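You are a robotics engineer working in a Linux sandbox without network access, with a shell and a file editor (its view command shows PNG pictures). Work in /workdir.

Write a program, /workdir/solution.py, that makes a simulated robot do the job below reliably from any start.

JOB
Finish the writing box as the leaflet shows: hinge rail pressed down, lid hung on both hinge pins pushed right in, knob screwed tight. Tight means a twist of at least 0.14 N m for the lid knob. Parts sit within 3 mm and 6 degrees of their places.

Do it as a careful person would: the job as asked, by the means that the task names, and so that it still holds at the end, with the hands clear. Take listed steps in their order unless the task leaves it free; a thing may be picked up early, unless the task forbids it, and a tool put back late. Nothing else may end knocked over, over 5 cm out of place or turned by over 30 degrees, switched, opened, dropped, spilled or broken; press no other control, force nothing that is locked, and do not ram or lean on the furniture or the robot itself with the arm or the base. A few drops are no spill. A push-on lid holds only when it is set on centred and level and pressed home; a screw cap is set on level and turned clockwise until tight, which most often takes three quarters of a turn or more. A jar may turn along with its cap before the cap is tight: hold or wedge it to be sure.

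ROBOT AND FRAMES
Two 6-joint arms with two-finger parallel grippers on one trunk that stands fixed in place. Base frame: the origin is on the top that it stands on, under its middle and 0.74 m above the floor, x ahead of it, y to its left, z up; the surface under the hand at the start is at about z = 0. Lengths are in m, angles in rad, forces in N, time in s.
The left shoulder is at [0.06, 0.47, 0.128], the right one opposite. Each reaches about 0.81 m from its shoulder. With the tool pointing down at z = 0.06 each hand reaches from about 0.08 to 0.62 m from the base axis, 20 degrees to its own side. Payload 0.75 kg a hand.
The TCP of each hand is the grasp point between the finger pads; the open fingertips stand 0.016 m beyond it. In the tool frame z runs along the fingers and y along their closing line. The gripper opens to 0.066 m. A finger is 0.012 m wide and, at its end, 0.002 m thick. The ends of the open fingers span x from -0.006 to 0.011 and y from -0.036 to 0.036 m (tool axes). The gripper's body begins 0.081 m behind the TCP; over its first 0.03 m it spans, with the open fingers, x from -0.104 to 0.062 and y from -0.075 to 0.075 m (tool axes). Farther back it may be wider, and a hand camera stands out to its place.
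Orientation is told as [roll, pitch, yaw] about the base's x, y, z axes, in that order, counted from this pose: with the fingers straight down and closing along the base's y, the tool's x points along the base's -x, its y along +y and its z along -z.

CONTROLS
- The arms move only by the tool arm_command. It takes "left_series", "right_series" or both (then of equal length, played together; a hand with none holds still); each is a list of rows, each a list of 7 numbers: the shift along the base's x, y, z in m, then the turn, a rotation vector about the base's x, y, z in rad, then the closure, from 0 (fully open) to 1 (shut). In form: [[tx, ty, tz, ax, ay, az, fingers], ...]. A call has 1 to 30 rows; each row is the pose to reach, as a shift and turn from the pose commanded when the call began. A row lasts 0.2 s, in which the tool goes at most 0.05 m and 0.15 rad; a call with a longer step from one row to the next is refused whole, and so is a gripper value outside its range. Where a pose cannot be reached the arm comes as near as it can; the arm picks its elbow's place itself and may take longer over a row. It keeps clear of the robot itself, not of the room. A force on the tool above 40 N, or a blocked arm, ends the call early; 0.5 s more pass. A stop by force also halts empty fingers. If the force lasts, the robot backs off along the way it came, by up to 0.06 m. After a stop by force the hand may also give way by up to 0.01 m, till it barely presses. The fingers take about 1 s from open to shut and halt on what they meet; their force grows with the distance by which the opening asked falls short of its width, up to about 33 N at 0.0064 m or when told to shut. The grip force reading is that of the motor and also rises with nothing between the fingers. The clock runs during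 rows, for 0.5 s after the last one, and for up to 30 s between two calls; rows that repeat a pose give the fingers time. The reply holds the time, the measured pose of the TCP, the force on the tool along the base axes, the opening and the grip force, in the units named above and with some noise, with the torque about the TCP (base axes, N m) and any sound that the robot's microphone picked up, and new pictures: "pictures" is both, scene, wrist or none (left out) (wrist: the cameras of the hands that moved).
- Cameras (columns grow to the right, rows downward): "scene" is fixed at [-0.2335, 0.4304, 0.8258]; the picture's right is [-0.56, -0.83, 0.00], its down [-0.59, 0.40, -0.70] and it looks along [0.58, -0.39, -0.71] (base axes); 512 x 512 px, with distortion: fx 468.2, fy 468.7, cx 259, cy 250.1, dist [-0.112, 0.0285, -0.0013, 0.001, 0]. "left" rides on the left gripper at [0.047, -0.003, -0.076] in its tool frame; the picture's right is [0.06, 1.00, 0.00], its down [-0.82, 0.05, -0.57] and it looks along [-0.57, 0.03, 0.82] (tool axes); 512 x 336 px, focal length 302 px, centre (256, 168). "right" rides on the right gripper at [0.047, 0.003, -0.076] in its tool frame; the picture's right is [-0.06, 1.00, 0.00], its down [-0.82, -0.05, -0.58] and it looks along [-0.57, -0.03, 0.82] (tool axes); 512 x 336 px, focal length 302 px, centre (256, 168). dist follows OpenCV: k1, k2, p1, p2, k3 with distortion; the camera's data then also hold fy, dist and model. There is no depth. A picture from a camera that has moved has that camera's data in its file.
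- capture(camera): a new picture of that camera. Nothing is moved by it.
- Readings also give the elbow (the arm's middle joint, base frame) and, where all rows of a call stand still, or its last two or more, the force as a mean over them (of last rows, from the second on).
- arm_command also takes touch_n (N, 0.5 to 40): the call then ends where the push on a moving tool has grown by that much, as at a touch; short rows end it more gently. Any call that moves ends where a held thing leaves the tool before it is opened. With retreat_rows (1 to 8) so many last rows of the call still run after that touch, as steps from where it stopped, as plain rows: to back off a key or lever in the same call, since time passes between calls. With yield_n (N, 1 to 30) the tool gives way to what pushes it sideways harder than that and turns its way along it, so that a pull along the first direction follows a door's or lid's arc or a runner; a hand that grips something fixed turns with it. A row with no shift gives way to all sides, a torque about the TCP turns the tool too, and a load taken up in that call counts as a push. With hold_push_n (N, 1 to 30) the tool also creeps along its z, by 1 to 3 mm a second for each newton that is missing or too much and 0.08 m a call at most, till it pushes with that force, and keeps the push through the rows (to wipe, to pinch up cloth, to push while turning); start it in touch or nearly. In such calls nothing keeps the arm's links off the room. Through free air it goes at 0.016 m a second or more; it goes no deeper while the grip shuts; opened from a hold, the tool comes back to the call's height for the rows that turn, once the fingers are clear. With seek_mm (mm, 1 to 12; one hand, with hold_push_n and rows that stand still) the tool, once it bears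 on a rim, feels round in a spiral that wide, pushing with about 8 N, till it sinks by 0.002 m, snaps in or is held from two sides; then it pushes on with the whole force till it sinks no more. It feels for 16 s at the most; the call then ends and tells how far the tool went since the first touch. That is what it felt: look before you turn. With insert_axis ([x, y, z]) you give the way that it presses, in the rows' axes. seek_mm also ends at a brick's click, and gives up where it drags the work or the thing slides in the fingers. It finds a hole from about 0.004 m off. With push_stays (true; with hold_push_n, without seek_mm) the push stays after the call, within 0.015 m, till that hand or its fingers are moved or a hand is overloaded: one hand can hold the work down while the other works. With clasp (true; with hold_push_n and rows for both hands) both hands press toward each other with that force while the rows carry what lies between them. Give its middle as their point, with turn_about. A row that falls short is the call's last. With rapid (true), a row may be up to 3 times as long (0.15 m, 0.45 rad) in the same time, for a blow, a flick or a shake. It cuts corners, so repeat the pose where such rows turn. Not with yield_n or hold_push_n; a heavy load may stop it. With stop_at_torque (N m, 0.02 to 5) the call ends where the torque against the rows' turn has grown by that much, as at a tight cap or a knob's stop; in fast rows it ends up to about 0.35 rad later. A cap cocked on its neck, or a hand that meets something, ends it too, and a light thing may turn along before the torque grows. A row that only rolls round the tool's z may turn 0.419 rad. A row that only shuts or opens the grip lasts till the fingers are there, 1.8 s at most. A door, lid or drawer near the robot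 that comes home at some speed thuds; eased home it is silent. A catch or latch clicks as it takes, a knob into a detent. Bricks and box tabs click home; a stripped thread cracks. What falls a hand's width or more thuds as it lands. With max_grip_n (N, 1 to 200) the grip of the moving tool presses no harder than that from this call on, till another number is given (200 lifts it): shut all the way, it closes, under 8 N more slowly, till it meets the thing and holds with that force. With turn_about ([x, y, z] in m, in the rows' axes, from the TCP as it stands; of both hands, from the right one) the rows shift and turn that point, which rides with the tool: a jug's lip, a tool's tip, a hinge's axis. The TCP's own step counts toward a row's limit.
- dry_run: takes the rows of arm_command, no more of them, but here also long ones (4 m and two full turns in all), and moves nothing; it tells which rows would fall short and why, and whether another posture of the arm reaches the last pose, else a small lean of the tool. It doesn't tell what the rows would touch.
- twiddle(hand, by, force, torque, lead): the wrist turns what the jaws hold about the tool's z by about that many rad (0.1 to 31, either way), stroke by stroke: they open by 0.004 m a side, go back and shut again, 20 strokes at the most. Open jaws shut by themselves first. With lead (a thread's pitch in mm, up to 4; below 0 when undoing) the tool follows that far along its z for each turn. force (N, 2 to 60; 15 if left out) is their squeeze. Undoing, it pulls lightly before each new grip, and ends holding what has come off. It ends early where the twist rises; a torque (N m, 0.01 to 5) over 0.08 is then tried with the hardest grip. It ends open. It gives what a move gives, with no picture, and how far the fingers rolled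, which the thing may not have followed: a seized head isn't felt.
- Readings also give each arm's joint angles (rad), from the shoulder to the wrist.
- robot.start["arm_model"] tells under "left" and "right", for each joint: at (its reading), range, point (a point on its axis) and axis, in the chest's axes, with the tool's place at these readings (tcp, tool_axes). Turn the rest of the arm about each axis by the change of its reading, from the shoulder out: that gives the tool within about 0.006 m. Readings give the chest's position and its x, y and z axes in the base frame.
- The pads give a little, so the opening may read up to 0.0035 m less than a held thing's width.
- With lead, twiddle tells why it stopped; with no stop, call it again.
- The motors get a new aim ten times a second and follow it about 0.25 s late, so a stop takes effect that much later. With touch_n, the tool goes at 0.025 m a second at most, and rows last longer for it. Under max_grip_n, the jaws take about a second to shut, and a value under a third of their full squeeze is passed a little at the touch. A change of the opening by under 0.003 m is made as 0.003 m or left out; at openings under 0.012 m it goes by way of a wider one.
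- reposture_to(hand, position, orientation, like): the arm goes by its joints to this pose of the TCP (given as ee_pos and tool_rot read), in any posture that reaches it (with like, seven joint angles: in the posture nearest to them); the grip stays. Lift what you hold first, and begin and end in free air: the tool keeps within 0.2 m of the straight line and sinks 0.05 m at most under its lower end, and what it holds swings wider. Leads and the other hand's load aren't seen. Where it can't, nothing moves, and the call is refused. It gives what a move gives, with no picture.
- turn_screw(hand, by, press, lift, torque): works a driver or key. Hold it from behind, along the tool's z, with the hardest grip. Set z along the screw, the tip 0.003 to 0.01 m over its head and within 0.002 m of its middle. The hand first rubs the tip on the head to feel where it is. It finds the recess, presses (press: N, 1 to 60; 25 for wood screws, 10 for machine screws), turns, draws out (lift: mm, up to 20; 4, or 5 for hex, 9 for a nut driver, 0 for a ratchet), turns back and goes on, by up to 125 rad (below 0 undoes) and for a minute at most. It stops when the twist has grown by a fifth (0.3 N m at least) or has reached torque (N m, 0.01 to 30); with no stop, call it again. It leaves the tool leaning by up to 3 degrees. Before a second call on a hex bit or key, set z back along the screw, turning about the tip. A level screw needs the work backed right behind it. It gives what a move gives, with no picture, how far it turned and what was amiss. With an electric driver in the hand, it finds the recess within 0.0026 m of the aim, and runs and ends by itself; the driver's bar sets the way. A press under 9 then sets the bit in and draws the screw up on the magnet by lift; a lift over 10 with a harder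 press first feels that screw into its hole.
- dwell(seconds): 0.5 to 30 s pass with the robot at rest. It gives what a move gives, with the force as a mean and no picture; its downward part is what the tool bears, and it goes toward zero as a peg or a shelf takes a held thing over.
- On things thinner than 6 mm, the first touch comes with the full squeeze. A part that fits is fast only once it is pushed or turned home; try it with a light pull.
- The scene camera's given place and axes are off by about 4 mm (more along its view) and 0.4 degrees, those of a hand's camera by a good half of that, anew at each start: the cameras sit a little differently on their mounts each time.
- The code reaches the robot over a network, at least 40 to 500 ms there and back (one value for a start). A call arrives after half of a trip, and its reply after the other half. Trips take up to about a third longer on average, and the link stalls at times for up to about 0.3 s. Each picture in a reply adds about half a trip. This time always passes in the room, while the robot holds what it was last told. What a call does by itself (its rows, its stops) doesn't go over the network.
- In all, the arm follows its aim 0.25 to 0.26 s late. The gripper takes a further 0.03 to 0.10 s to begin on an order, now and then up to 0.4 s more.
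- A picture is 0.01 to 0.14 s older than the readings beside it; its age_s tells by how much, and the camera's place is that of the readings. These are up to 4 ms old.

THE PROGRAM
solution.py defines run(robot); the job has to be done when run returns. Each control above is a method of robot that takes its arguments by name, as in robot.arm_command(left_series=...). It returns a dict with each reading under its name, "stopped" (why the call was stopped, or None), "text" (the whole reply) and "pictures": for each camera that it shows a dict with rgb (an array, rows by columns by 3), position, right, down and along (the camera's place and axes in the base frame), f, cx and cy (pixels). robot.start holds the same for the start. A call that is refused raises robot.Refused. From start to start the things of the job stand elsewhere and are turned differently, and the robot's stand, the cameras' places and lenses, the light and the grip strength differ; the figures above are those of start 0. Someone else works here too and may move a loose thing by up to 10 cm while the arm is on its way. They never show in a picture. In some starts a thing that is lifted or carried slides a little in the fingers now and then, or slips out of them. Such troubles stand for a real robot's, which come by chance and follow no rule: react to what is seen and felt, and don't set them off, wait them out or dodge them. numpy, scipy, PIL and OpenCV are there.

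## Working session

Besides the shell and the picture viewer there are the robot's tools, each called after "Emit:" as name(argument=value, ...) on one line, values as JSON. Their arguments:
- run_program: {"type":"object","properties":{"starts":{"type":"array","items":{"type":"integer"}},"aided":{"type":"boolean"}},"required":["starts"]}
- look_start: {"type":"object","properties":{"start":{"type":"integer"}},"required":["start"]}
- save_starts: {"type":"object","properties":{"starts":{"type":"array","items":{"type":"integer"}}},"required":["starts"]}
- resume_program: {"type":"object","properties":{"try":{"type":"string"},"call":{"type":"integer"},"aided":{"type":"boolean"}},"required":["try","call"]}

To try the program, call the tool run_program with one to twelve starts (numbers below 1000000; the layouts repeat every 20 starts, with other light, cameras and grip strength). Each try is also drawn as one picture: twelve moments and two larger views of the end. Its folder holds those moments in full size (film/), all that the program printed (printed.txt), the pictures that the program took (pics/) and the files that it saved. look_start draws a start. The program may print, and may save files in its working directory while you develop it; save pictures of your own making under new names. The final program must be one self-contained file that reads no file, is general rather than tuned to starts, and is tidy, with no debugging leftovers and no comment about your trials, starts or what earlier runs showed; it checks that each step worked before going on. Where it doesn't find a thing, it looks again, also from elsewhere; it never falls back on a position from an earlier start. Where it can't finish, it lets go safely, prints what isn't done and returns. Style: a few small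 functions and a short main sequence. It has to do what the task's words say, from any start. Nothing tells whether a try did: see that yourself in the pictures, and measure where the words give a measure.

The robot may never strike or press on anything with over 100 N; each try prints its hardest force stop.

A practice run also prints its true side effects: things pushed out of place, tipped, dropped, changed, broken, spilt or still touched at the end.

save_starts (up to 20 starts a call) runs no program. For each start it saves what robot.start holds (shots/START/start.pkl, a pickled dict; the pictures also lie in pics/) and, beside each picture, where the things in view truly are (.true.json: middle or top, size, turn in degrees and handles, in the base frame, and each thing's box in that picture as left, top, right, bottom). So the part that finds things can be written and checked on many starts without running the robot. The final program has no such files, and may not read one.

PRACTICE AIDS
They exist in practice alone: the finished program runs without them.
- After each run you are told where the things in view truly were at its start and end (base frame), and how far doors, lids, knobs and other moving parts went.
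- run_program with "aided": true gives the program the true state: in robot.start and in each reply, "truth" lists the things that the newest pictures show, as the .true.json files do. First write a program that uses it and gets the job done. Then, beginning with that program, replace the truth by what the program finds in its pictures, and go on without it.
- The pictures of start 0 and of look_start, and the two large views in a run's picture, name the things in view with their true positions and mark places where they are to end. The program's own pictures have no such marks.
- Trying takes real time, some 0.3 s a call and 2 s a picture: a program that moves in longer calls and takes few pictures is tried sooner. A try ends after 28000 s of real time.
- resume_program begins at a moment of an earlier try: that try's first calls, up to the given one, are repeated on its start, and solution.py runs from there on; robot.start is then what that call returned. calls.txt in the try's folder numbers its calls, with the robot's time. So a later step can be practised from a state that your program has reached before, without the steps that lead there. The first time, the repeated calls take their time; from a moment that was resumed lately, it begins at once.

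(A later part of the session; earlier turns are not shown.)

```bash
cd /workdir; grep -v "left moved\|right moved\|^look" runs/025_start1/log.txt | cut -c1-200
```

```text
    knob moved [ 1.45 -0.1   3.37  1.15 -1.15  0.07] sd [0.16 0.2  0.16 0.69 0.48 0.92] at [-69.99  -1.71  90.58   0.2   -1.79 -70.04]
z 9 hand [-71.58   1.53 109.47  -1.33   1.42 -69.88] F [-0.2 -0.4 -1.1] open 24.3 part [-71.6   -0.47  83.78   0.03  -0.04 -70.16]
z 6 hand [-71.77   1.92 107.57  -1.32   1.42 -69.98] F [-0.2  2.  -1. ] open 24.3 part [-71.8   -0.08  81.88   0.03  -0.05 -70.27]
z 4 hand [-71.25   1.31 107.3   -1.68   1.14 -69.64] F [ 1.  -0.9  0.8] open 24.3 part [-71.25  -0.87  81.63  -0.32  -0.32 -69.92]
z 2 hand [-70.75   1.31 106.39  -1.57   1.07 -69.87] F [-0.7  1.1 -0.2] open 24.3 part [-70.71  -0.85  80.72  -0.21  -0.39 -70.15]
z 0 hand [-71.03   0.49 100.78  -1.57   1.07 -69.85] F [-1.1  0.9 -4.4] open 24.3 part [-70.99  -1.67  75.11  -0.21  -0.39 -70.13]
z -2 hand [-71.23   0.98  99.78  -1.57   1.07 -70.02] F [ 0.7  0.4 -1.2] open 24.3 part [-71.19  -1.18  74.11  -0.21  -0.4  -70.3 ]
    knob moved [-1.31  0.26  2.64 -0.89 -0.39  0.05] sd [0.19 0.17 0.12 0.58 0.57 0.82] at [-70.83   0.28  76.71  -1.38   0.11 -70.11]
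   text call 383 fingers rolled: 12.636
   text call 383 strokes: 7
twiddled hand [-71.02   0.33  90.23   0.26   1.77 138.82] F [-0.4   1.67 -0.51] open 66.0 part [-70.6   -0.28  76.92  -1.49  -0.04 -70.11]
765.8 [ 1.18  0.52  1.28 -0.    1.34 -2.7 ]
    knob moved [-0.25 -0.55 -1.6   1.21 -0.68  0.28] sd [0.27 0.23 0.15 0.52 0.41 0.82] at [-71.23  -0.26  75.32  -0.85  -1.36 -69.81]
   text call 386 fingers rolled: 12.566
   text call 386 strokes: 5
twiddled hand [-72.54  -0.53  92.55  -1.02   1.5  142.45] F [ 0.67 -2.06 -0.11] open 65.8 part [-71.23  -0.26  75.32  -0.85  -1.36 -69.81]
840.1 [ 1.18  0.52  1.27  0.    1.35 -2.65]
    knob moved [ 0.12  0.   -2.3   1.05 -0.04  0.11] sd [0.24 0.21 0.15 0.56 0.52 0.8 ] at [-71.16  -0.43  73.03   0.05  -2.04 -69.69]
   STOP call 389 the twist at the wrist rose to the torque asked for
   text call 389 fingers rolled: 0.75
   text call 389 strokes: 2
   text call 389 stopped: the twist at the wrist rose to the torque asked for
twiddled hand [ -71.42    1.06   90.25   -1.13   -1.17 -107.84] F [-1.17  3.2  -1.13] open 37.1 part [-71.16  -0.43  73.03   0.05  -2.04 -69.69]
867.2 [ 1.17  0.52  1.28  0.    1.34 -0.73]
    knob moved [ 0.69  0.66  0.74 -1.75  0.02 -0.48] sd [0.21 0.18 0.12 0.53 0.55 0.8 ] at [-70.32  -0.83  73.8   -1.46  -0.95 -70.2 ]
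checkpoint k_done call 393
    pen rest moved [-0.07  0.37  0.42  0.02  0.18  0.09] sd [0.08 0.38 0.36 0.29 0.23 0.12] at [ 89.93 302.67  23.42   0.02   0.18   0.09]
    pen rest moved [ 0.15  0.06  0.05 -0.   -0.03 -0.08] sd [0.1  0.47 0.3  0.29 0.29 0.1 ] at [ 90.08 302.74  23.48   0.01   0.15   0.01]
at grasp hand [ 89.84 305.32  42.38 -15.77 -15.52 -88.81] F [ 1.2  0.2 -1.4] open 40.0
gripped hand [ 89.34 305.23  42.58 -15.95 -15.52 -88.82] F [ 0.53 -0.02 -0.29] open 18.8
in hand [-0.84  0.05  0.17 -0.07  0.15  0.12]
lifted hand [ 90.28 304.32 133.35 -16.05 -15.57 -88.79] F [-1.4 -0.2 -0.3] open 18.8
    pen rest moved [-0.86  0.4  -0.59 -0.87  0.19  0.5 ] sd [0.11 0.14 0.11 0.16 0.46 0.07] at [  4.02  -0.06 107.5   -0.51   0.58   0.32]
align err [ 2.15  0.1  -1.3   1.81  0.09 -1.76]
    pen rest moved [ 0.11  0.77 -0.93  1.04 -0.22 -0.1 ] sd [0.12 0.17 0.12 0.19 0.48 0.06] at [ 1.91  1.8  81.31  1.16 -0.4  -0.28]
align err [-0.24  1.96 -3.25 -0.04  1.95 -2.19]
    pen rest moved [-0.32  0.04  0.09 -0.02  1.47 -0.  ] sd [0.12 0.17 0.12 0.18 0.49 0.07] at [ 1.74 -0.63 84.66 -0.19  1.35 -0.13]
align err [-0.34 -0.47  0.72 -0.27 -0.47  0.54]
    pen rest moved [-0.03  0.07 -0.11 -0.2   0.1  -0.07] sd [0.12 0.17 0.12 0.19 0.48 0.07] at [ 2.84 -0.34 84.22 -0.38  0.12 -0.14]
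align err [ 0.75 -0.18  0.36  0.83 -0.18  0.02]
    pen rest moved [ 0.1  -0.04 -0.05 -0.01 -0.49 -0.03] sd [0.12 0.17 0.12 0.19 0.51 0.07] at [ 1.99  0.02 83.92 -0.03 -0.56 -0.11]
align err [-0.08  0.18 -0.1  -0.03  0.18 -0.13]
z 6 hand [  1.69   0.11 102.   -15.21 -16.63 -89.42] F [ 1.  -1.8 -0.5] open 18.8 part [ 1.86 -1.24 81.31 -0.25 -0.07 -0.11]
z 4 hand [  1.99   1.3   98.66 -14.76 -16.42 -89.16] F [ 0.2 -0.1 -1.1] open 18.8 part [ 2.2   0.09 77.96  0.15 -0.18  0.22]
z 2 hand [  2.82   1.21  97.66 -14.93 -16.54 -89.36] F [-1.6  0.4 -0.2] open 18.8 part [ 3.03 -0.05 76.96 -0.02 -0.18 -0.  ]
z 0 hand [  2.63   1.31  96.05 -14.92 -16.55 -89.36] F [-0.1  0.3 -1.2] open 18.8 part [ 2.84  0.04 75.36 -0.02 -0.18  0.  ]
z -2 hand [  2.66   1.01  94.66 -15.08 -16.76 -89.48] F [-0.2  1.9 -0.1] open 18.8 part [ 2.89 -0.33 73.97 -0.25 -0.24 -0.14]
z -4 hand [  2.78   0.62  94.47 -15.24 -16.85 -89.36] F [-1.1  0.6 -0.3] open 18.8 part [ 2.99 -0.79 73.78 -0.42 -0.18 -0.05]
z -6 hand [  2.79   0.62  94.18 -15.2  -17.08 -89.31] F [0.2 0.1 3.7] open 18.8 part [ 3.05 -0.83 73.5  -0.54 -0.34  0.02]
z -8 hand [  2.79   0.82  94.19 -15.24 -17.12 -89.3 ] F [-1.5  1.6  5.6] open 18.8 part [ 3.06 -0.65 73.51 -0.59 -0.34  0.02]
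z -10 hand [  2.8    0.62  94.2  -15.26 -17.29 -89.38] F [-0.4  4.  10.8] open 18.8 part [ 3.11 -0.89 73.52 -0.71 -0.45 -0.06]
    pen rest moved [ 0.05 -0.31 -0.1  -0.08 -0.13 -0.15] sd [0.12 0.17 0.13 0.22 0.51 0.07] at [ 2.86 -0.67 73.72 -0.92 -0.64 -0.13]
    pen rest moved [-0.14  0.22 -0.    0.43  0.73 -0.08] sd [0.15 0.12 0.13 0.22 0.55 0.13] at [ 2.88 -0.82 73.94 -0.72 -0.02 -0.24]
checkpoint all call 451
0 j6 -3.5 torque [0.17, -0.03, 0.25]
1 j6 -6.0 torque [0.19, -0.05, 0.28]
2 j6 -7.4 torque [0.06, -0.09, 0.43]
3 j6 -10.3 torque [0.15, 0.01, 0.39]
4 j6 -12.6 torque [-0.07, 0.08, 0.42]
5 j6 -15.0 torque [0.16, -0.02, 0.46]
6 j6 -17.2 torque [-0.13, 0.0, 0.52]
7 j6 -19.2 torque [0.01, 0.04, 0.63]
8 j6 -21.2 torque [0.05, 0.09, 0.7]
9 j6 -24.3 torque [-0.07, 0.0, 0.6]
10 j6 -27.9 torque [0.14, -0.03, 0.49]
11 j6 -30.4 torque [0.08, 0.07, 0.51]
12 j6 -32.9 torque [-0.13, -0.03, 0.43]
13 j6 -35.7 torque [0.09, -0.08, 0.37]
14 j6 -37.8 torque [-0.01, 0.05, 0.49]
15 j6 -39.8 torque [-0.04, 0.05, 0.52]
16 j6 -41.6 torque [-0.1, 0.02, 0.62]
17 j6 -44.2 torque [-0.01, 0.02, 0.7]
18 j6 -47.4 torque [-0.07, 0.03, 0.51]
19 j6 -50.3 torque [-0.03, 0.07, 0.5]
20 j6 -53.6 torque [-0.08, 0.03, 0.46]
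21 j6 -56.0 torque [-0.1, 0.01, 0.43]
22 j6 -58.8 torque [0.01, -0.02, 0.38]
23 j6 -60.7 torque [-0.09, 0.07, 0.47]
24 j6 -63.1 torque [0.09, -0.04, 0.54]
25 j6 -64.7 torque [-0.1, 0.04, 0.68]
26 j6 -67.2 torque [0.06, -0.01, 0.66]
27 j6 -70.3 torque [-0.08, 0.06, 0.55]
28 j6 -73.6 torque [0.03, -0.02, 0.51]
29 j6 -76.3 torque [-0.02, -0.05, 0.46]
30 j6 -78.9 torque [0.04, -0.05, 0.42]
31 j6 -81.8 torque [0.07, 0.02, 0.34]
32 j6 -83.8 torque [0.04, -0.06, 0.49]
33 j6 -86.0 torque [-0.02, -0.05, 0.55]
34 j6 -87.6 torque [0.07, -0.03, 0.6]
35 j6 -89.7 torque [-0.02, 0.04, 0.69]
36 j6 -93.4 torque [0.08, -0.03, 0.53]
37 j6 -96.1 torque [0.02, -0.02, 0.49]
38 j6 -98.9 torque [0.16, 0.02, 0.45]
39 j6 -102.5 torque [0.14, 0.04, 0.28]
```

```bash
cd /workdir && ls -la . src dev runs && cat dev/mk.sh && cat src/00_head* src/10_solid* src/20_model*
```

```text
.:
total 84
drwxr-xr-x  9 agent agent  4096 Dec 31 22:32 .
drwxr-xr-x 22 root  root   4096 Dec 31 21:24 ..
drwxr-xr-x  2 agent agent  4096 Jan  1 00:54 __pycache__
drwxr-xr-x  2 agent agent  4096 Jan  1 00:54 dev
drwxr-xr-x  2 agent agent  4096 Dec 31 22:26 pics
drwxr-xr-x 29 agent agent  4096 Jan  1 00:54 runs
drwxr-xr-x 22 agent agent  4096 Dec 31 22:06 shots
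-rw-r--r--  1 agent agent 45365 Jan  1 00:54 solution.py
drwxr-xr-x  2 agent agent  4096 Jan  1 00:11 src
drwxr-xr-x  3 agent agent  4096 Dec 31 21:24 start0

dev:
total 176
drwxr-xr-x 2 agent agent 4096 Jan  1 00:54 .
drwxr-xr-x 9 agent agent 4096 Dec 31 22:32 ..
-rw-r--r-- 1 agent agent 3302 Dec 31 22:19 P.json
-rw-r--r-- 1 agent agent 1636 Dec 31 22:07 base0.py
-rw-r--r-- 1 agent agent 6232 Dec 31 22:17 bundle.py
-rw-r--r-- 1 agent agent 2246 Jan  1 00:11 common.py
-rw-r--r-- 1 agent agent 4577 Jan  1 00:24 debug.py
-rw-r--r-- 1 agent agent 2158 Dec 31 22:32 e1.py
-rw-r--r-- 1 agent agent 1743 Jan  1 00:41 e10.py
-rw-r--r-- 1 agent agent 2407 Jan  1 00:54 e11.py
-rw-r--r-- 1 agent agent  701 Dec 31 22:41 e2.py
-rw-r--r-- 1 agent agent 1028 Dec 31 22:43 e3.py
-rw-r--r-- 1 agent agent 1151 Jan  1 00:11 e4.py
-rw-r--r-- 1 agent agent 1442 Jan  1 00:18 e5.py
-rw-r--r-- 1 agent agent  779 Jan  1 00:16 e5b.py
-rw-r--r-- 1 agent agent 1209 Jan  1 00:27 e6.py
-rw-r--r-- 1 agent agent 1013 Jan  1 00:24 e7.py
-rw-r--r-- 1 agent agent 2132 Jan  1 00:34 e8.py
-rw-r--r-- 1 agent agent 1490 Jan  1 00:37 e9.py
-rw-r--r-- 1 agent agent  878 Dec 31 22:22 kin.py
-rw-r--r-- 1 agent agent 4326 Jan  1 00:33 lib.py
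-rwxr-xr-x 1 agent agent  254 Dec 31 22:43 mk.sh
-rw-r--r-- 1 agent agent  592 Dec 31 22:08 mont.py
-rw-r--r-- 1 agent agent 5298 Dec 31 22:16 pmodel.py
-rw-r--r-- 1 agent agent 2015 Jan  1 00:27 t10.py
-rw-r--r-- 1 agent agent  476 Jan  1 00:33 t11.py
-rw-r--r-- 1 agent agent  393 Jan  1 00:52 t12.py
-rw-r--r-- 1 agent agent 1178 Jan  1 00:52 t13.py
-rw-r--r-- 1 agent agent  517 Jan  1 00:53 t14.py
-rw-r--r-- 1 agent agent  634 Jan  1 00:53 t15.py
-rw-r--r-- 1 agent agent 1012 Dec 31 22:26 t2.py
-rw-r--r-- 1 agent agent  492 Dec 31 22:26 t3.py
-rw-r--r-- 1 agent agent  414 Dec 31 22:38 t4.py
-rw-r--r-- 1 agent agent  265 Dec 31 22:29 t5.py
-rw-r--r-- 1 agent agent  516 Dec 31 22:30 t6.py
-rw-r--r-- 1 agent agent  718 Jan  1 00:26 t7.py
-rw-r--r-- 1 agent agent 1032 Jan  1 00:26 t8.py
-rw-r--r-- 1 agent agent  362 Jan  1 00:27 t9.py
-rw-r--r-- 1 agent agent 1335 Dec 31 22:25 t_backlash.py
-rw-r--r-- 1 agent agent  918 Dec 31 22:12 zoom.py

runs:
total 116
drwxr-xr-x 29 agent agent 4096 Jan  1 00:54 .
drwxr-xr-x  9 agent agent 4096 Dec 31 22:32 ..
drwxr-xr-x  3 agent agent 4096 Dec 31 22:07 002_start18
drwxr-xr-x  4 agent agent 4096 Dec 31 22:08 003_start0
drwxr-xr-x  4 agent agent 4096 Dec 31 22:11 004_start9
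drwxr-xr-x  4 agent agent 4096 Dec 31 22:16 005_start1
drwxr-xr-x  4 agent agent 4096 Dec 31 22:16 005_start11
drwxr-xr-x  4 agent agent 4096 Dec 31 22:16 005_start18
drwxr-xr-x  4 agent agent 4096 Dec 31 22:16 005_start5
drwxr-xr-x  4 agent agent 4096 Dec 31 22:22 006_start1
drwxr-xr-x  4 agent agent 4096 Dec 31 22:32 007_start1
drwxr-xr-x  4 agent agent 4096 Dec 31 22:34 008_start1
drwxr-xr-x  4 agent agent 4096 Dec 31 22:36 009_start1
drwxr-xr-x  4 agent agent 4096 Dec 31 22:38 010_start1
drwxr-xr-x  4 agent agent 4096 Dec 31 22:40 011_start1
drwxr-xr-x  4 agent agent 4096 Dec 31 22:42 012_start1
drwxr-xr-x  4 agent agent 4096 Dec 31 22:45 013_start1
drwxr-xr-x  4 agent agent 4096 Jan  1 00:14 014_start1
drwxr-xr-x  4 agent agent 4096 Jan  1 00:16 015_start1
drwxr-xr-x  4 agent agent 4096 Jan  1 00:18 016_start1
drwxr-xr-x  4 agent agent 4096 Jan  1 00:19 017_start1
drwxr-xr-x  4 agent agent 4096 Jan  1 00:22 018_start1
drwxr-xr-x  4 agent agent 4096 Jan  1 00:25 019_start1
drwxr-xr-x  4 agent agent 4096 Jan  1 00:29 020_start1
drwxr-xr-x  4 agent agent 4096 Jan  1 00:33 021_start1
drwxr-xr-x  4 agent agent 4096 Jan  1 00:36 022_start1
drwxr-xr-x  4 agent agent 4096 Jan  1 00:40 023_start1
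drwxr-xr-x  4 agent agent 4096 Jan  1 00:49 024_start1
drwxr-xr-x  4 agent agent 4096 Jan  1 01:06 025_start1

src:
total 56
drwxr-xr-x 2 agent agent  4096 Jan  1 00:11 .
drwxr-xr-x 9 agent agent  4096 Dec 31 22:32 ..
-rw-r--r-- 1 agent agent  1903 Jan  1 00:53 00_head.py
-rw-r--r-- 1 agent agent  5078 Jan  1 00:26 10_solid.py
-rw-r--r-- 1 agent agent  4486 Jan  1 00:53 20_model.py
-rw-r--r-- 1 agent agent 11757 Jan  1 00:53 30_vision.py
-rw-r--r-- 1 agent agent  7865 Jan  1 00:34 40_arm.py
-rw-r--r-- 1 agent agent  5046 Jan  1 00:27 50_cell.py
#!/bin/bash
# usage: mk.sh [experiment file]  - builds solution.py
cd /workdir
if [ -z "$1" ]; then cat src/*.py > solution.py; else cat src/[0-8]*.py dev/debug.py dev/common.py $1 > solution.py; fi
python3 -m py_compile solution.py && wc -l solution.py
"""Assembles the writing box: partition, hinge rail, lid, hinge pins, knob and pen rest.

Everything is located by fitting the edges of 3-D models to the pictures. Lengths are in
millimetres; "the board's frame" has its origin on the table under the middle of the parts board.
"""
import cv2
import numpy as np
from scipy.ndimage import maximum_filter1d
from scipy.spatial import ConvexHull
from scipy.spatial.transform import Rotation

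DEG = np.pi / 180


# ---------------------------------------------------------------- poses

def pose(xyz=(0, 0, 0), turn=(0, 0, 0)):
    """4 x 4 pose from a shift and a rotation vector."""
    matrix = np.eye(4)
    matrix[:3, :3] = Rotation.from_rotvec(turn).as_matrix()
    matrix[:3, 3] = xyz
    return matrix


def shift(x=0.0, y=0.0, z=0.0):
    return pose((x, y, z))


def spin(axis, degrees):
    return pose(turn=np.eye(3)["xyz".index(axis)] * degrees * DEG)


def inv(matrix):
    return np.linalg.inv(matrix)


def six(matrix):
    """Shift and rotation vector of a pose."""
    return np.r_[matrix[:3, 3], Rotation.from_matrix(matrix[:3, :3]).as_rotvec()]


def between(start, end):
    """Shift and turn from one pose to another, along the axes that both are given in."""
    return np.r_[end[:3, 3] - start[:3, 3], Rotation.from_matrix(end[:3, :3] @ start[:3, :3].T).as_rotvec()]


def moved(start, step):
    """The inverse of between()."""
    end = pose(turn=step[3:]) @ start
    end[:3, 3] = start[:3, 3] + step[:3]
    return end


def apply(matrix, points):
    return np.asarray(points, float) @ matrix[:3, :3].T + matrix[:3, 3]


def unit(vectors):
    return vectors / (np.linalg.norm(vectors, axis=-1, keepdims=True) + 1e-12)


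def spread(mm, degrees):
    """Covariance of a pose from standard deviations (one number, or one for each axis)."""
    return np.diag(np.r_[np.broadcast_to(mm, 3), np.broadcast_to(degrees, 3) * DEG] ** 2)


# ---------------------------------------------------------------- shapes

COLOURS = {"table": (105, 135, 155), "board": (98, 70, 62), "wood": (235, 185, 115), "pine": (250, 220, 160),
           "grey": (150, 150, 132), "steel": (185, 182, 178), "brass": (215, 165, 60), "yellow": (245, 205, 70),
           "red": (160, 82, 50), "hole": (50, 36, 28), "finger": (42, 39, 37), "unknown": (1, 1, 1)}
MATERIALS = list(COLOURS)
PALETTE = np.array(list(COLOURS.values()), float)
UNKNOWN, BRASS = MATERIALS.index("unknown"), MATERIALS.index("brass")


class Solid:
    """The convex hull of some points, with its faces and its edges."""

    def __init__(self, points, material):
        self.points = points = np.array(points, float)
        self.material = MATERIALS.index(material)
        hull = ConvexHull(points)
        self.planes = hull.equations[np.unique(hull.equations.round(4) + 0.0, axis=0, return_index=True)[1]]
        self.centre = (points.min(0) + points.max(0)) / 2
        self.radius = np.linalg.norm(points - self.centre, axis=1).max()
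        normals = hull.equations[:, :3]
        self.edges = [(*points[np.delete(hull.simplices[face], corner)], normals[face], normals[other])
                      for face, others in enumerate(hull.neighbors) for corner, other in enumerate(others)
                      if face < other and normals[face] @ normals[other] < 0.9995 and material != "unknown"]


def block(material, xs, ys, zs):
    return Solid([(x, y, z) for x in xs for y in ys for z in zs], material)


def lathe(material, axis, centre, profile, sides=24):
    """A turned solid; the profile lists (place along the axis, radius)."""
    angles = np.arange(sides) * 2 * np.pi / sides
    rings = [(r * np.cos(a), r * np.sin(a), along) for along, r in profile for a in angles]
    return Solid(np.roll(rings, "zxy".index(axis), axis=1) + centre, material)


def rod(material, axis, centre, ends, radius, sides=24):
    return lathe(material, axis, centre, [(end, radius) for end in ends], sides)


class Shape:
    """Some solids, with points strewn along their edges."""

    def __init__(self, solids, spacing=1.0):
        self.solids = solids
        self.centres = np.array([solid.centre for solid in solids])
        self.radii = np.array([solid.radius for solid in solids])
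        rows = []
        for index, solid in enumerate(solids):
            for a, b, first, second in solid.edges:
                length = np.linalg.norm(b - a)
                count = int(np.ceil(length / spacing))
                line = len(rows) if length > 3 else -1 - index
                rows += [np.r_[a + (b - a) * (k + 0.5) / count, (b - a) / count, first, second, line, index]
                         for k in range(count)]
        rows = np.array(rows).reshape(-1, 14)
        self.points, self.steps, self.first, self.second = np.split(rows[:, :12], 4, axis=1)
        self.line, self.solid = rows[:, 12:].T.astype(int)
        self.sharp = (self.first * self.second).sum(1) < 0.6

    def outline(self, eye):
        """Indices of the edge points that face an eye or lie on the silhouette that it sees."""
        sight = eye - self.points
        first, second = (sight * self.first).sum(1) > 0, (sight * self.second).sum(1) > 0
        return np.flatnonzero((first != second) | (first & second & self.sharp))

    def cast(self, eye, rays):
        """Distance, material and normal where each unit ray first meets the shape."""
        distance, material, normal = np.full(len(rays), np.inf), np.zeros(len(rays), int), np.zeros((len(rays), 3))
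        offsets = self.centres - eye
        along = offsets @ rays.T
        near = (offsets ** 2).sum(1)[:, None] - along ** 2 < self.radii[:, None] ** 2
        for solid, chosen in zip(self.solids, near):
            chosen = np.flatnonzero(chosen)
            if len(chosen):
                slope = rays[chosen] @ solid.planes[:, :3].T + 1e-12
                reach = -(solid.planes[:, :3] @ eye + solid.planes[:, 3]) / slope
                entries = np.where(slope < 0, reach, -np.inf)
                face, entry = entries.argmax(1), entries.max(1)
                hit = (entry > 0) & (entry < np.where(slope > 0, reach, np.inf).min(1)) & (entry < distance[chosen])
                distance[chosen[hit]], material[chosen[hit]] = entry[hit], solid.material
                normal[chosen[hit]] = solid.planes[face[hit], :3]
        return distance, material, normal


class Frame:
    """A pose within a parent frame, its uncertainty along its own axes, and the shape that it carries."""

    def __init__(self, name, parent, placed, shape=None, cov=None):
        self.name, self.parent, self.pose, self.shape, self.cov = name, parent, placed, shape, cov

    def chain(self):
        return [self] + (self.parent.chain() if self.parent else [])

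    def world(self):
        return self.parent.world() @ self.pose if self.parent else self.pose

    def attach(self, parent):
        """Changes the parent without moving."""
        self.parent, self.pose = parent, inv(parent.world()) @ self.world()




# ---------------------------------------------------------------- the things, each in its own frame

SIDES = (-1, 1)
BOARD_TOP, BOX_TOP, PLATE, HINGE_HEIGHT = 15.0, 65.0, 9.0, 14.5


def bench_shape():
    """Table, board, the box's stops and the holders of the loose parts."""
    table = block("table", (-600, 600), (-900, 900), (-20, 0))
    table.edges = []
    holders = [((x - 9, x + 9), (173, 215), 31) for x in (30.2, 90.2)]
    for k in SIDES:
        holders += [((-63, -27), (95.5 * k, 107.8 * k), 20.8), ((70.3, 110.2), (302.6 + 17.6 * k, 302.6 + 27.5 * k), 22.8),
                    ((58.2, 106), (39 * k - 250, 51 * k - 250), 27), ((-75, -15), (39 * k - 250, 51 * k - 250), 35)]
        holders += [((x + 3 * k, x + 9 * k), (173, 215), 34.8) for x in (30.2, 90.2)]
        for j in SIDES:
            holders += [((60.5 * j - 45, 72.8 * j - 45), (52 * k, 82 * k), 20.8),
                        ((21 * j - 65, 39 * j - 65), (290.2 + 3.6 * k, 290.2 + 16 * k), 32.8)]
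    return Shape([table, block("board", (-160, 160), (-360, 360), (0, BOARD_TOP))]
                 + [block("grey", xs, ys, (BOARD_TOP, top)) for xs, ys, top in holders], 1.5)


def box_shape():
    """The box, in the board's frame."""
    walls = (BOARD_TOP, BOX_TOP)
    solids = [block("wood", (-105, 15), (-95, 95), (BOARD_TOP, 21))]
    for k in SIDES:
        solids += [block("wood", (-105, 15), (83 * k, 95 * k), walls), block("wood", (52 * k - 45, 60 * k - 45), (-95, 95), walls),
                   block("wood", (48 * k - 45, 60 * k - 45), (-95, 26.7), walls),
                   block("wood", (48 * k - 45, 60 * k - 45), (33.3, 95), walls),
                   block("hole", (48.3 * k - 45, 52 * k - 45), (26.7, 33.3), (24, 64.7)),
                   lathe("wood", "z", (-2.2, 89 * k, 0), [(BOX_TOP, 2.3), (72, 2.3), (73, 1.8)])]
    return Shape(solids, 1.5)


def hinge_solids(side, spans):
    """Knuckles on both halves of the hinge line, with their leaves on the given side of it."""
    axis, solids = (0, 0, HINGE_HEIGHT), []
    for k in SIDES:
        solids.append(block("steel", (5.5 * side, 16 * side), (45.2 * k, 95 * k), (PLATE, PLATE + 1.1)))
        for a, b in spans:
            solids += [rod("steel", "y", axis, (a * k, b * k), 4.5), rod("hole", "y", axis, ((a - 0.05) * k, (b + 0.05) * k), 2.5)]
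    return solids


def rail_shape():
    solids = [block("pine", (0.6, 36.5), (-95, 95), (0, PLATE))] + hinge_solids(1, [(45.3, 60.8), (79.3, 94.7)])
    for k in SIDES:
        solids += [rod("hole", "z", (19.6, 89 * k, 0), (1, PLATE + 0.05), 2.6),
                   lathe("wood", "z", (23.4, 26 * k, 0), [(PLATE, 2.3), (15, 2.3), (16, 1.8)])]
    return Shape(solids)


def lid_shape():
    apron = [(-91, PLATE), (-84, PLATE), (-84, 0), (-94.9, -17.3), (-87.3, -17.3)]
    return Shape([block("pine", (-84, -0.6), (-95, 95), (0, PLATE)), Solid([(x, 95 * k, z) for x, z in apron for k in SIDES], "pine"),
                  rod("steel", "z", (-49.4, 0, 0), (PLATE, 19.5), 2)] + hinge_solids(-1, [(62, 78)]))


def partition_shape():
    return Shape([block("wood", (-51.5, 51.5), (-3, 3), (0, 42))])


def pin_shape():
    return Shape([lathe("brass", "y", (0, 0, 0), [(-49.2, 0.5), (-44.4, 2.3), (0, 2.3)]),
                  lathe("brass", "y", (0, 0, 0), [(0, 4.9), (11.4, 4.9), (14.6, 2.1)])], 0.7)


def knob_shape():
    return Shape([lathe("yellow", "z", (0, 0, 0), profile) for profile in (
        [(0, 8.2), (2.7, 8.2), (4.7, 6.7)], [(2.9, 6.7), (12.3, 6.7)], [(11.3, 8.9), (13.6, 13), (20.8, 13), (23, 11), (24, 7.2)])])


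def rest_shape():
    return Shape([block("red", (-10, 10), (-40, 40), (0, 10))] + [block("red", (5 * k, 10 * k), (-40, 40), (0, 15)) for k in SIDES])


def finger_shape(side):
    """One finger of a shut gripper, and the room that its slide takes."""
    finger = [(x, y, 15.3) for x in (8.15, -1.9) for y in (0, 1.5)] + [(x, y, -62) for x in (23.7, -29.6) for y in (7.7, 35.4)]
    slide = [(x, y, z) for x, z in ((19, -41), (27, -46), (31, -55), (31, -80), (0, -80), (0, -41)) for y in (6, 36)]
    return Shape([Solid(np.array(finger) * (1, side, 1), "finger"), Solid(np.array(slide) * (1, side, 1), "unknown")])


def hand_shape():
    """The room that the gripper's body, its bracket and the wrist take."""
    return Shape([block("unknown", *spans) for spans in (
        ((-34, 34), (-78, 78), (-112, -81)), ((-120, 0), (-28, 28), (-145, -92)), ((-35, 35), (-35, 35), (-240, -110)),
        ((30, 64), (-14, 14), (-92, -62)))])
```

```bash
cd /workdir && cat src/30_vision* src/50_cell*
```

```text
# ---------------------------------------------------------------- fitting shapes to pictures

def features(rgb):
    """Two hues and a brightness, little changed by shade."""
    logs = np.log(np.maximum(rgb, 0) + 14.0)
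    return logs @ np.array([[2.0, 0, 0.2], [-2.0, 2.0, 0.3], [0, -2.0, 0.1]], np.float32)


class View:
    """A picture and the frame of the camera that took it (x right, y down, z along)."""

    def __init__(self, frame, picture):
        self.frame = frame
        self.rgb = cv2.GaussianBlur(picture["rgb"].astype(np.float32), (0, 0), 0.6)
        self.focal = np.array([picture["f"], picture.get("fy", picture["f"])])
        self.centre = np.array([picture["cx"], picture["cy"]]) - 0.5
        self.dist = np.array(picture.get("dist", np.zeros(5)), float)
        self.size = np.array(self.rgb.shape[1::-1])

    def distort(self, xy):
        if not self.dist.any():
            return xy
        k1, k2, p1, p2, k3 = self.dist
        x, y = xy[..., 0], xy[..., 1]
        r2 = x * x + y * y
        bulge = 1 + np.minimum(r2, 1) * (k1 + np.minimum(r2, 1) * (k2 + np.minimum(r2, 1) * k3))
        return np.stack([x * bulge + 2 * p1 * x * y + p2 * (r2 + 2 * x * x),
                         y * bulge + 2 * p2 * x * y + p1 * (r2 + 2 * y * y)], -1)

    def pixels(self, points, placed=np.eye(4)):
        local = apply(inv(self.frame.world()) @ placed, points)
        return self.distort(local[..., :2] / np.maximum(local[..., 2:], 1.0)) * self.focal + self.centre

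    def rays(self, pixels):
        wanted = xy = (np.asarray(pixels, float) - self.centre) / self.focal
        for _ in range(4):
            xy = xy + wanted - self.distort(xy)
        return unit(np.c_[xy, np.ones(len(xy))]) @ self.frame.world()[:3, :3].T

    def eye(self):
        return self.frame.world()[:3, 3]

    def on_level(self, pixels, z):
        """Where the rays through some pixels meet a horizontal plane."""
        rays = self.rays(pixels)
        return self.eye() + rays * (z - self.eye()[2]) / np.minimum(rays[:, 2:], -1e-3)

    def inside(self, pixels, margin=4):
        return ((pixels > margin) & (pixels < self.size - 1 - margin)).all(-1)

    def sample(self, pixels):
        pixels = pixels.astype(np.float32)
        return cv2.remap(self.rgb, pixels[..., 0], pixels[..., 1], cv2.INTER_CUBIC, borderMode=cv2.BORDER_REPLICATE)


def cast(bodies, eye, rays):
    """Distance, material and normal where each ray first meets one of the bodies."""
    distance, material, normal = np.full(len(rays), np.inf), np.full(len(rays), UNKNOWN), np.zeros((len(rays), 3))
    for body in bodies:
        placed = body.world()
        far, kind, facing = body.shape.cast(apply(inv(placed), eye), rays @ placed[:3, :3])
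        hit = far < distance
        distance[hit], material[hit], normal[hit] = far[hit], kind[hit], facing[hit] @ placed[:3, :3].T
    return distance, material, normal


class Edges:
    """The edge points of some bodies that should show in a view, and the contrast expected across them."""

    def __init__(self, view, bodies, wanted, gap=3.0):
        self.view = view
        columns = zip(*(self.strew(body, bodies.index(body), gap) for body in wanted))
        self.owner, self.index, self.line, self.points, self.pixels, self.normal = map(np.concatenate, columns)
        offsets = np.array([0, -2.2, -0.8, 0.8, 2.2])[:, None, None]
        rays = view.rays((self.pixels + offsets * self.normal).reshape(-1, 2))
        distance, material, facing = (a.reshape(5, len(self.pixels), *a.shape[1:]) for a in cast(bodies, view.eye(), rays))
        colour = features(PALETTE[material] * (0.7 + 0.3 * facing[..., 2:]))
        self.contrast = colour[3] - colour[2]
        self.glint = (material[3] == BRASS).astype(int) - (material[2] == BRASS)
        depth = np.linalg.norm(self.points - view.eye(), axis=1)
        keep = ((distance[0] > depth - 0.4) & (distance.min(0) > 0.85 * depth) & (material[1:] != UNKNOWN).all(0)
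                & (material[1] == material[2]) & (material[3] == material[4])
                & (np.linalg.norm(self.contrast, axis=1) > 0.1) & ((material[2] != BRASS) | (material[3] != BRASS)))
        for name in ("owner", "index", "line", "points", "pixels", "normal", "contrast", "glint"):
            setattr(self, name, getattr(self, name)[keep])
        _, group, counts = np.unique(self.owner * 1000003 + self.line, return_inverse=True, return_counts=True)
        self.weight = 1 / (2 + counts[group] * gap / 15)

    def strew(self, body, owner, gap):
        """Edge points of one body, about gap pixels apart."""
        view, shape, placed = self.view, body.shape, body.world()
        index = shape.outline(apply(inv(placed), view.eye()))
        pixels = view.pixels(shape.points[index], placed)
        index, pixels = index[view.inside(pixels)], pixels[view.inside(pixels)]
        along = view.pixels(shape.points[index] + shape.steps[index], placed) - pixels
        passed = np.cumsum(np.minimum(np.linalg.norm(along, axis=1) / gap, 1)).astype(int)
        keep = np.diff(passed, prepend=0) > 0
        index, normal = index[keep], unit(along[keep])[:, ::-1] * (-1, 1)
        return np.full(len(index), owner), index, shape.line[index], apply(placed, shape.points[index]), pixels[keep], normal

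    def measure(self, reach, count=5):
        """The likeliest places of each edge along its normal, up to reach pixels off, and their strengths."""
        stride = 0.5 if reach < 8 else 1.0
        steps = np.arange(-reach - 2, reach + 2.1, stride)
        line = self.pixels[:, None] + steps[:, None] * self.normal[:, None]
        tangent = (self.normal[:, ::-1] * (1, -1))[:, None]
        rgb = np.mean([self.view.sample(line + side * tangent) for side in (-1.5, 0, 1.5)], axis=0)
        slope = np.linalg.norm(np.gradient(rgb, stride, axis=1), axis=2)
        colour, near = features(rgb), int(2.5 / stride)
        padded = np.pad(colour, ((0, 0), (near, near), (0, 0)), "edge")
        agrees = np.max([(unit(change) * unit(self.contrast)[:, None]).sum(2) * 1.6
                         for change in (np.gradient(colour, axis=1), padded[:, 2 * near:] - padded[:, :-2 * near])], axis=0)
        brighter = self.glint[:, None] * np.gradient(rgb[..., :2].sum(2), axis=1) > 0
        agrees = np.maximum(agrees.clip(0, 1), brighter) * slope / (maximum_filter1d(slope, 2 * near + 1) + 1e-6)
        relative = slope / (0.05 * rgb.mean(2) + 4)
        before, peak, after = slope[:, :-2], slope[:, 1:-1], slope[:, 2:]
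        strength = (agrees * relative ** 2 / (relative ** 2 + 1))[:, 1:-1] * (peak > before) * (peak >= after)
        strength *= self.view.inside(line[:, 1:-1], 1.5)
        place = steps[1:-1] + stride * 0.5 * (after - before) / np.maximum(2 * peak - before - after, 1e-6)
        best = np.argsort(-strength * np.exp(-0.5 * (steps[1:-1] / (reach + 2)) ** 2), axis=1)[:, :count]
        self.strength = np.take_along_axis(strength, best, 1)
        self.place = np.where(self.strength > 0, np.take_along_axis(place, best, 1), 1e3)

    def jacobian(self, bodies, free):
        """How far each edge point moves along its normal as the free frames move."""
        camera = self.view.frame.world()
        local = apply(inv(camera), self.points)
        scaled = self.normal * self.view.focal / local[:, 2:]
        pull = np.c_[scaled, -(scaled * local[:, :2]).sum(1) / local[:, 2]] @ camera[:3, :3].T
        blocks = []
        for frame in free:
            placed = frame.world()
            sign = np.array([frame in body.chain() for body in bodies], int) - (frame in self.view.frame.chain())
            twist = np.cross(self.points - placed[:3, 3], pull)
            blocks.append(np.c_[pull @ placed[:3, :3], twist @ placed[:3, :3]] * sign[self.owner, None])
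        return np.hstack(blocks)


def match(place, strength, moves, sigma):
    """How well each candidate place agrees with the edge points after they have moved."""
    return strength * np.exp(-0.5 * ((place - moves[..., None]) / sigma) ** 2)


def anneal(jacobian, place, strength, weight, mean, cov, rng):
    """Searches a wide prior for the step that puts most edge points on edges."""
    chosen = rng.permutation(len(place))[:350]
    jacobian, place, strength = (a[chosen].astype(np.float32) for a in (jacobian, place, strength))
    weight = np.sqrt(weight[chosen]) * np.sqrt(len(weight) / len(chosen))
    root, information = np.linalg.cholesky(cov), inv(cov)
    wide = np.sqrt(np.median(((jacobian @ root) ** 2).sum(1)))
    steps = mean[None]
    for scale in (1.2, 0.6, 0.35, 0.2, 0.1):
        tries = steps[rng.integers(len(steps), size=600)] + scale * rng.normal(size=(600, len(mean))) @ root.T
        steps = np.vstack([steps, tries])
        fits = match(place, strength, (steps @ jacobian.T).astype(np.float32), max(1.5, 0.35 * scale * wide)).max(2) @ weight
        steps = steps[np.argsort(0.5 * (((steps - mean) @ information) * (steps - mean)).sum(1) - fits)[:15]]
    return steps[0]


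def settle(jacobian, place, strength, weight, mean, cov, step, sigmas):
    """Refines a step by robust least squares; returns it with its covariance."""
    information = inv(cov)
    for sigma in sigmas:
        odds = match(place, strength, jacobian @ step, sigma)
        total = odds.sum(1) + 1e-9
        trust = weight * total / (total + 0.15) * np.minimum(total, 1) ** 0.5 / (0.5 * sigma) ** 2
        normal = jacobian.T @ (jacobian * trust[:, None]) + information
        step = np.linalg.solve(normal, jacobian.T @ (trust * (odds * place).sum(1) / total) + information @ mean)
    return step, inv(normal)


def fit(views, bodies, free, wanted=None, rounds=3, seed=0):
    """Moves the free frames until the wanted bodies' edges lie on the pictures' edges.

    Returns, for each view and wanted body, how many of its edge points were found and looked for.
    """
    wanted = wanted or bodies
    rng = np.random.default_rng(seed)
    priors = [frame.pose for frame in free]
    cov = np.zeros((6 * len(free), 6 * len(free)))
    for k, frame in enumerate(free):
        cov[6 * k:6 * k + 6, 6 * k:6 * k + 6] = frame.cov
    doubt, tally = cov, {}
    for stage in range(rounds):
        seen = [edges for edges in (Edges(view, bodies, wanted) for view in views) if len(edges.pixels)]
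        if not seen:
            return {}
        jacobian = np.vstack([edges.jacobian(bodies, free) for edges in seen])
        wide = np.sqrt(np.percentile(((jacobian @ doubt) * jacobian).sum(1), 90))
        for edges in seen:
            edges.measure(int(np.clip(3 * wide, 3 if stage == rounds - 1 else 7, 60)))
        found = [np.concatenate([getattr(edges, name) for edges in seen]) for name in ("place", "strength", "weight")]
        mean = np.concatenate([six(inv(frame.pose) @ prior) for frame, prior in zip(free, priors)])
        step = anneal(jacobian, *found, mean, cov, rng) if stage == 0 and wide > 2.5 else np.zeros(len(mean))
        sigmas = np.geomspace(*((4, 1.5), (2.5, 0.9), (1.2, 0.7))[min(stage, 1) + (stage == rounds - 1)], 8)
        step, posterior = settle(jacobian, *found, mean, cov, step, sigmas)
        doubt = posterior + 0.02 * cov
        for frame, part in zip(free, step.reshape(-1, 6)):
            frame.pose = frame.pose @ pose(part[:3], part[3:])
    for k, frame in enumerate(free):
        frame.cov = posterior[6 * k:6 * k + 6, 6 * k:6 * k + 6]
    agreement = np.minimum(2 * match(*found[:2], jacobian @ step, 1.2).max(1), 1)
    for edges, good in zip(seen, np.split(agreement, np.cumsum([len(edges.pixels) for edges in seen]))):
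        for owner in np.unique(edges.owner):
            tally[edges.view, bodies[owner]] = np.array([good[edges.owner == owner].sum(), (edges.owner == owner).sum()])
    return tally




# ---------------------------------------------------------------- the workplace

def hand_at(xyz, yaw=0.0, lean=0.0):
    """A hand's pose: at yaw 0 its camera faces along x; leaning points the fingers that way."""
    return shift(*xyz) @ spin("z", yaw) @ spin("y", -lean) @ DOWN


def eye_at(target, yaw, dip, distance):
    """The pose of a hand whose camera looks at a point, dip degrees downward."""
    return hand_at(target, yaw, 55 - dip) @ shift(0.57 * distance - 47, 0, 76 - 0.82 * distance)


def share(tally, body):
    """How many of a body's edge points were found in all views, and what share of them that is."""
    found, sought = sum((count for (_, seen), count in tally.items() if seen is body), np.zeros(2))
    return found, found / max(sought, 1)


class Cell:
    """The robot and all that is known of the things round it."""

    def __init__(self, robot):
        self.robot = robot
        self.left, self.right = self.arms = [Arm(self, side) for side in ("left", "right")]
        self.scene = Frame("scene", None, camera_pose(robot.start["pictures"]["scene"]), cov=spread((3, 3, 6), 0.3))
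        self.board = Frame("board", None, np.eye(4), bench_shape())
        self.box = Frame("box", self.board, np.eye(4), box_shape())
        self.partition = Frame("partition", self.board, shift(-65, 290, 18), partition_shape())
        self.rail = Frame("hinge rail", self.board, shift(66.2, -250, 27.2), rail_shape())
        self.lid = Frame("lid", self.board, shift(-2, -250, 35.2), lid_shape())
        self.pins = [Frame("left pin", self.board, shift(30.4, 216.4, 33.3), pin_shape()),
                     Frame("right pin", self.board, shift(90.2, 171.6, 33.3) @ spin("z", 180), pin_shape())]
        self.knob = Frame("knob", self.board, shift(-45, 190, BOARD_TOP), knob_shape())
        self.rest = Frame("pen rest", self.board, shift(90, 302.3, 23), rest_shape())
        self.all_parts = [self.partition, self.rail, self.lid, *self.pins, self.knob, self.rest]
        self.parts = [part for part in self.all_parts if part not in (self.lid, self.knob)]

    def call(self, control, **arguments):
        reply = getattr(self.robot, control)(**arguments)
        for arm in self.arms:
            arm.read(reply)
        return reply

    def view(self, camera):
        return View(camera, self.robot.capture(camera=camera.name)["pictures"][camera.name])

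    def bodies(self):
        return [self.board, self.box, *self.parts] + [frame for arm in self.arms for frame in (arm.hand, *arm.fingers)]

    def look(self, arms, parts=(), rounds=3):
        """Fits some hands, and some parts, to new pictures from those hands."""
        self.views = [self.view(arm.camera) for arm in arms]
        free = [arm.hand for arm in arms] + list(parts)
        tally = fit(self.views, self.bodies(), free, [self.board, self.box, *self.parts], rounds)
        for arm in arms:
            arm.rebias()
        return tally


def outline(x, y, gap):
    """Points round a rectangle with these half sides, and the outward direction at each."""
    rows = [(along, y * k, 0, 0, k, 0) for along in np.arange(gap - x, x, gap) for k in SIDES]
    rows += [(x * k, along, 0, k, 0, 0) for along in np.arange(gap - y, y, gap) for k in SIDES]
    return np.split(np.array(rows, float), 2, axis=1)


def find_board(cell, view):
    """Places the board where it stands out warm from the table and the box bright from the board; tells if that fits."""
    centres = np.array([(x, y, 0) for x in range(180, 480, 6) for y in range(-180, 180, 6)])
    (edge, outward), (rim, beyond) = outline(160, 360, 25), outline(54, 89, 10)
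    pairs = [(edge - 12 * outward + (0, 0, 8), edge + 12 * outward + (0, 0, 8), (1, 0, -1)),
             (rim + (-45, 0, BOX_TOP), rim + 30 * beyond + (-45, 0, 40), (0.5, 0.5, 0))]
    best = []
    for yaw in range(-24, 25, 3):
        scores = 0
        for *points, weights in pairs:
            inner, outer = (np.log(view.sample(view.pixels(centres[:, None] + apply(spin("z", yaw), p))).clip(0) + 10) for p in points)
            scores = scores + np.clip((inner - outer) @ weights, -0.2, 0.6).sum(1)
        best.append((scores.max(), yaw, *centres[scores.argmax(), :2]))
    _, yaw, x, y = max(best)
    cell.board.pose, cell.board.cov = shift(x, y) @ spin("z", yaw), spread((10, 10, 0.01), (0.001, 0.001, 2))
    tally = fit([view], cell.bodies(), [cell.board], [cell.board, cell.box], rounds=4)
    return share(tally, cell.board)[1] + share(tally, cell.box)[1] > 1.0


def calibrate_camera(arm):
    """Finds how the camera sits on the hand, from the outlines of the fingers at two openings."""
    views, fingers = [], []
    for opening in (WIDE, 40):
        arm.grip(opening)
        views.append(arm.cell.view(arm.camera))
        fingers.append([Frame("finger", arm.hand, finger.pose, finger.shape) for finger in arm.fingers])
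    arm.grip(WIDE)
    for view, pair in zip(views, fingers):
        fit([view], [arm.cell.board, arm.cell.box, *arm.cell.parts, *pair], [arm.camera], pair, rounds=4)
```

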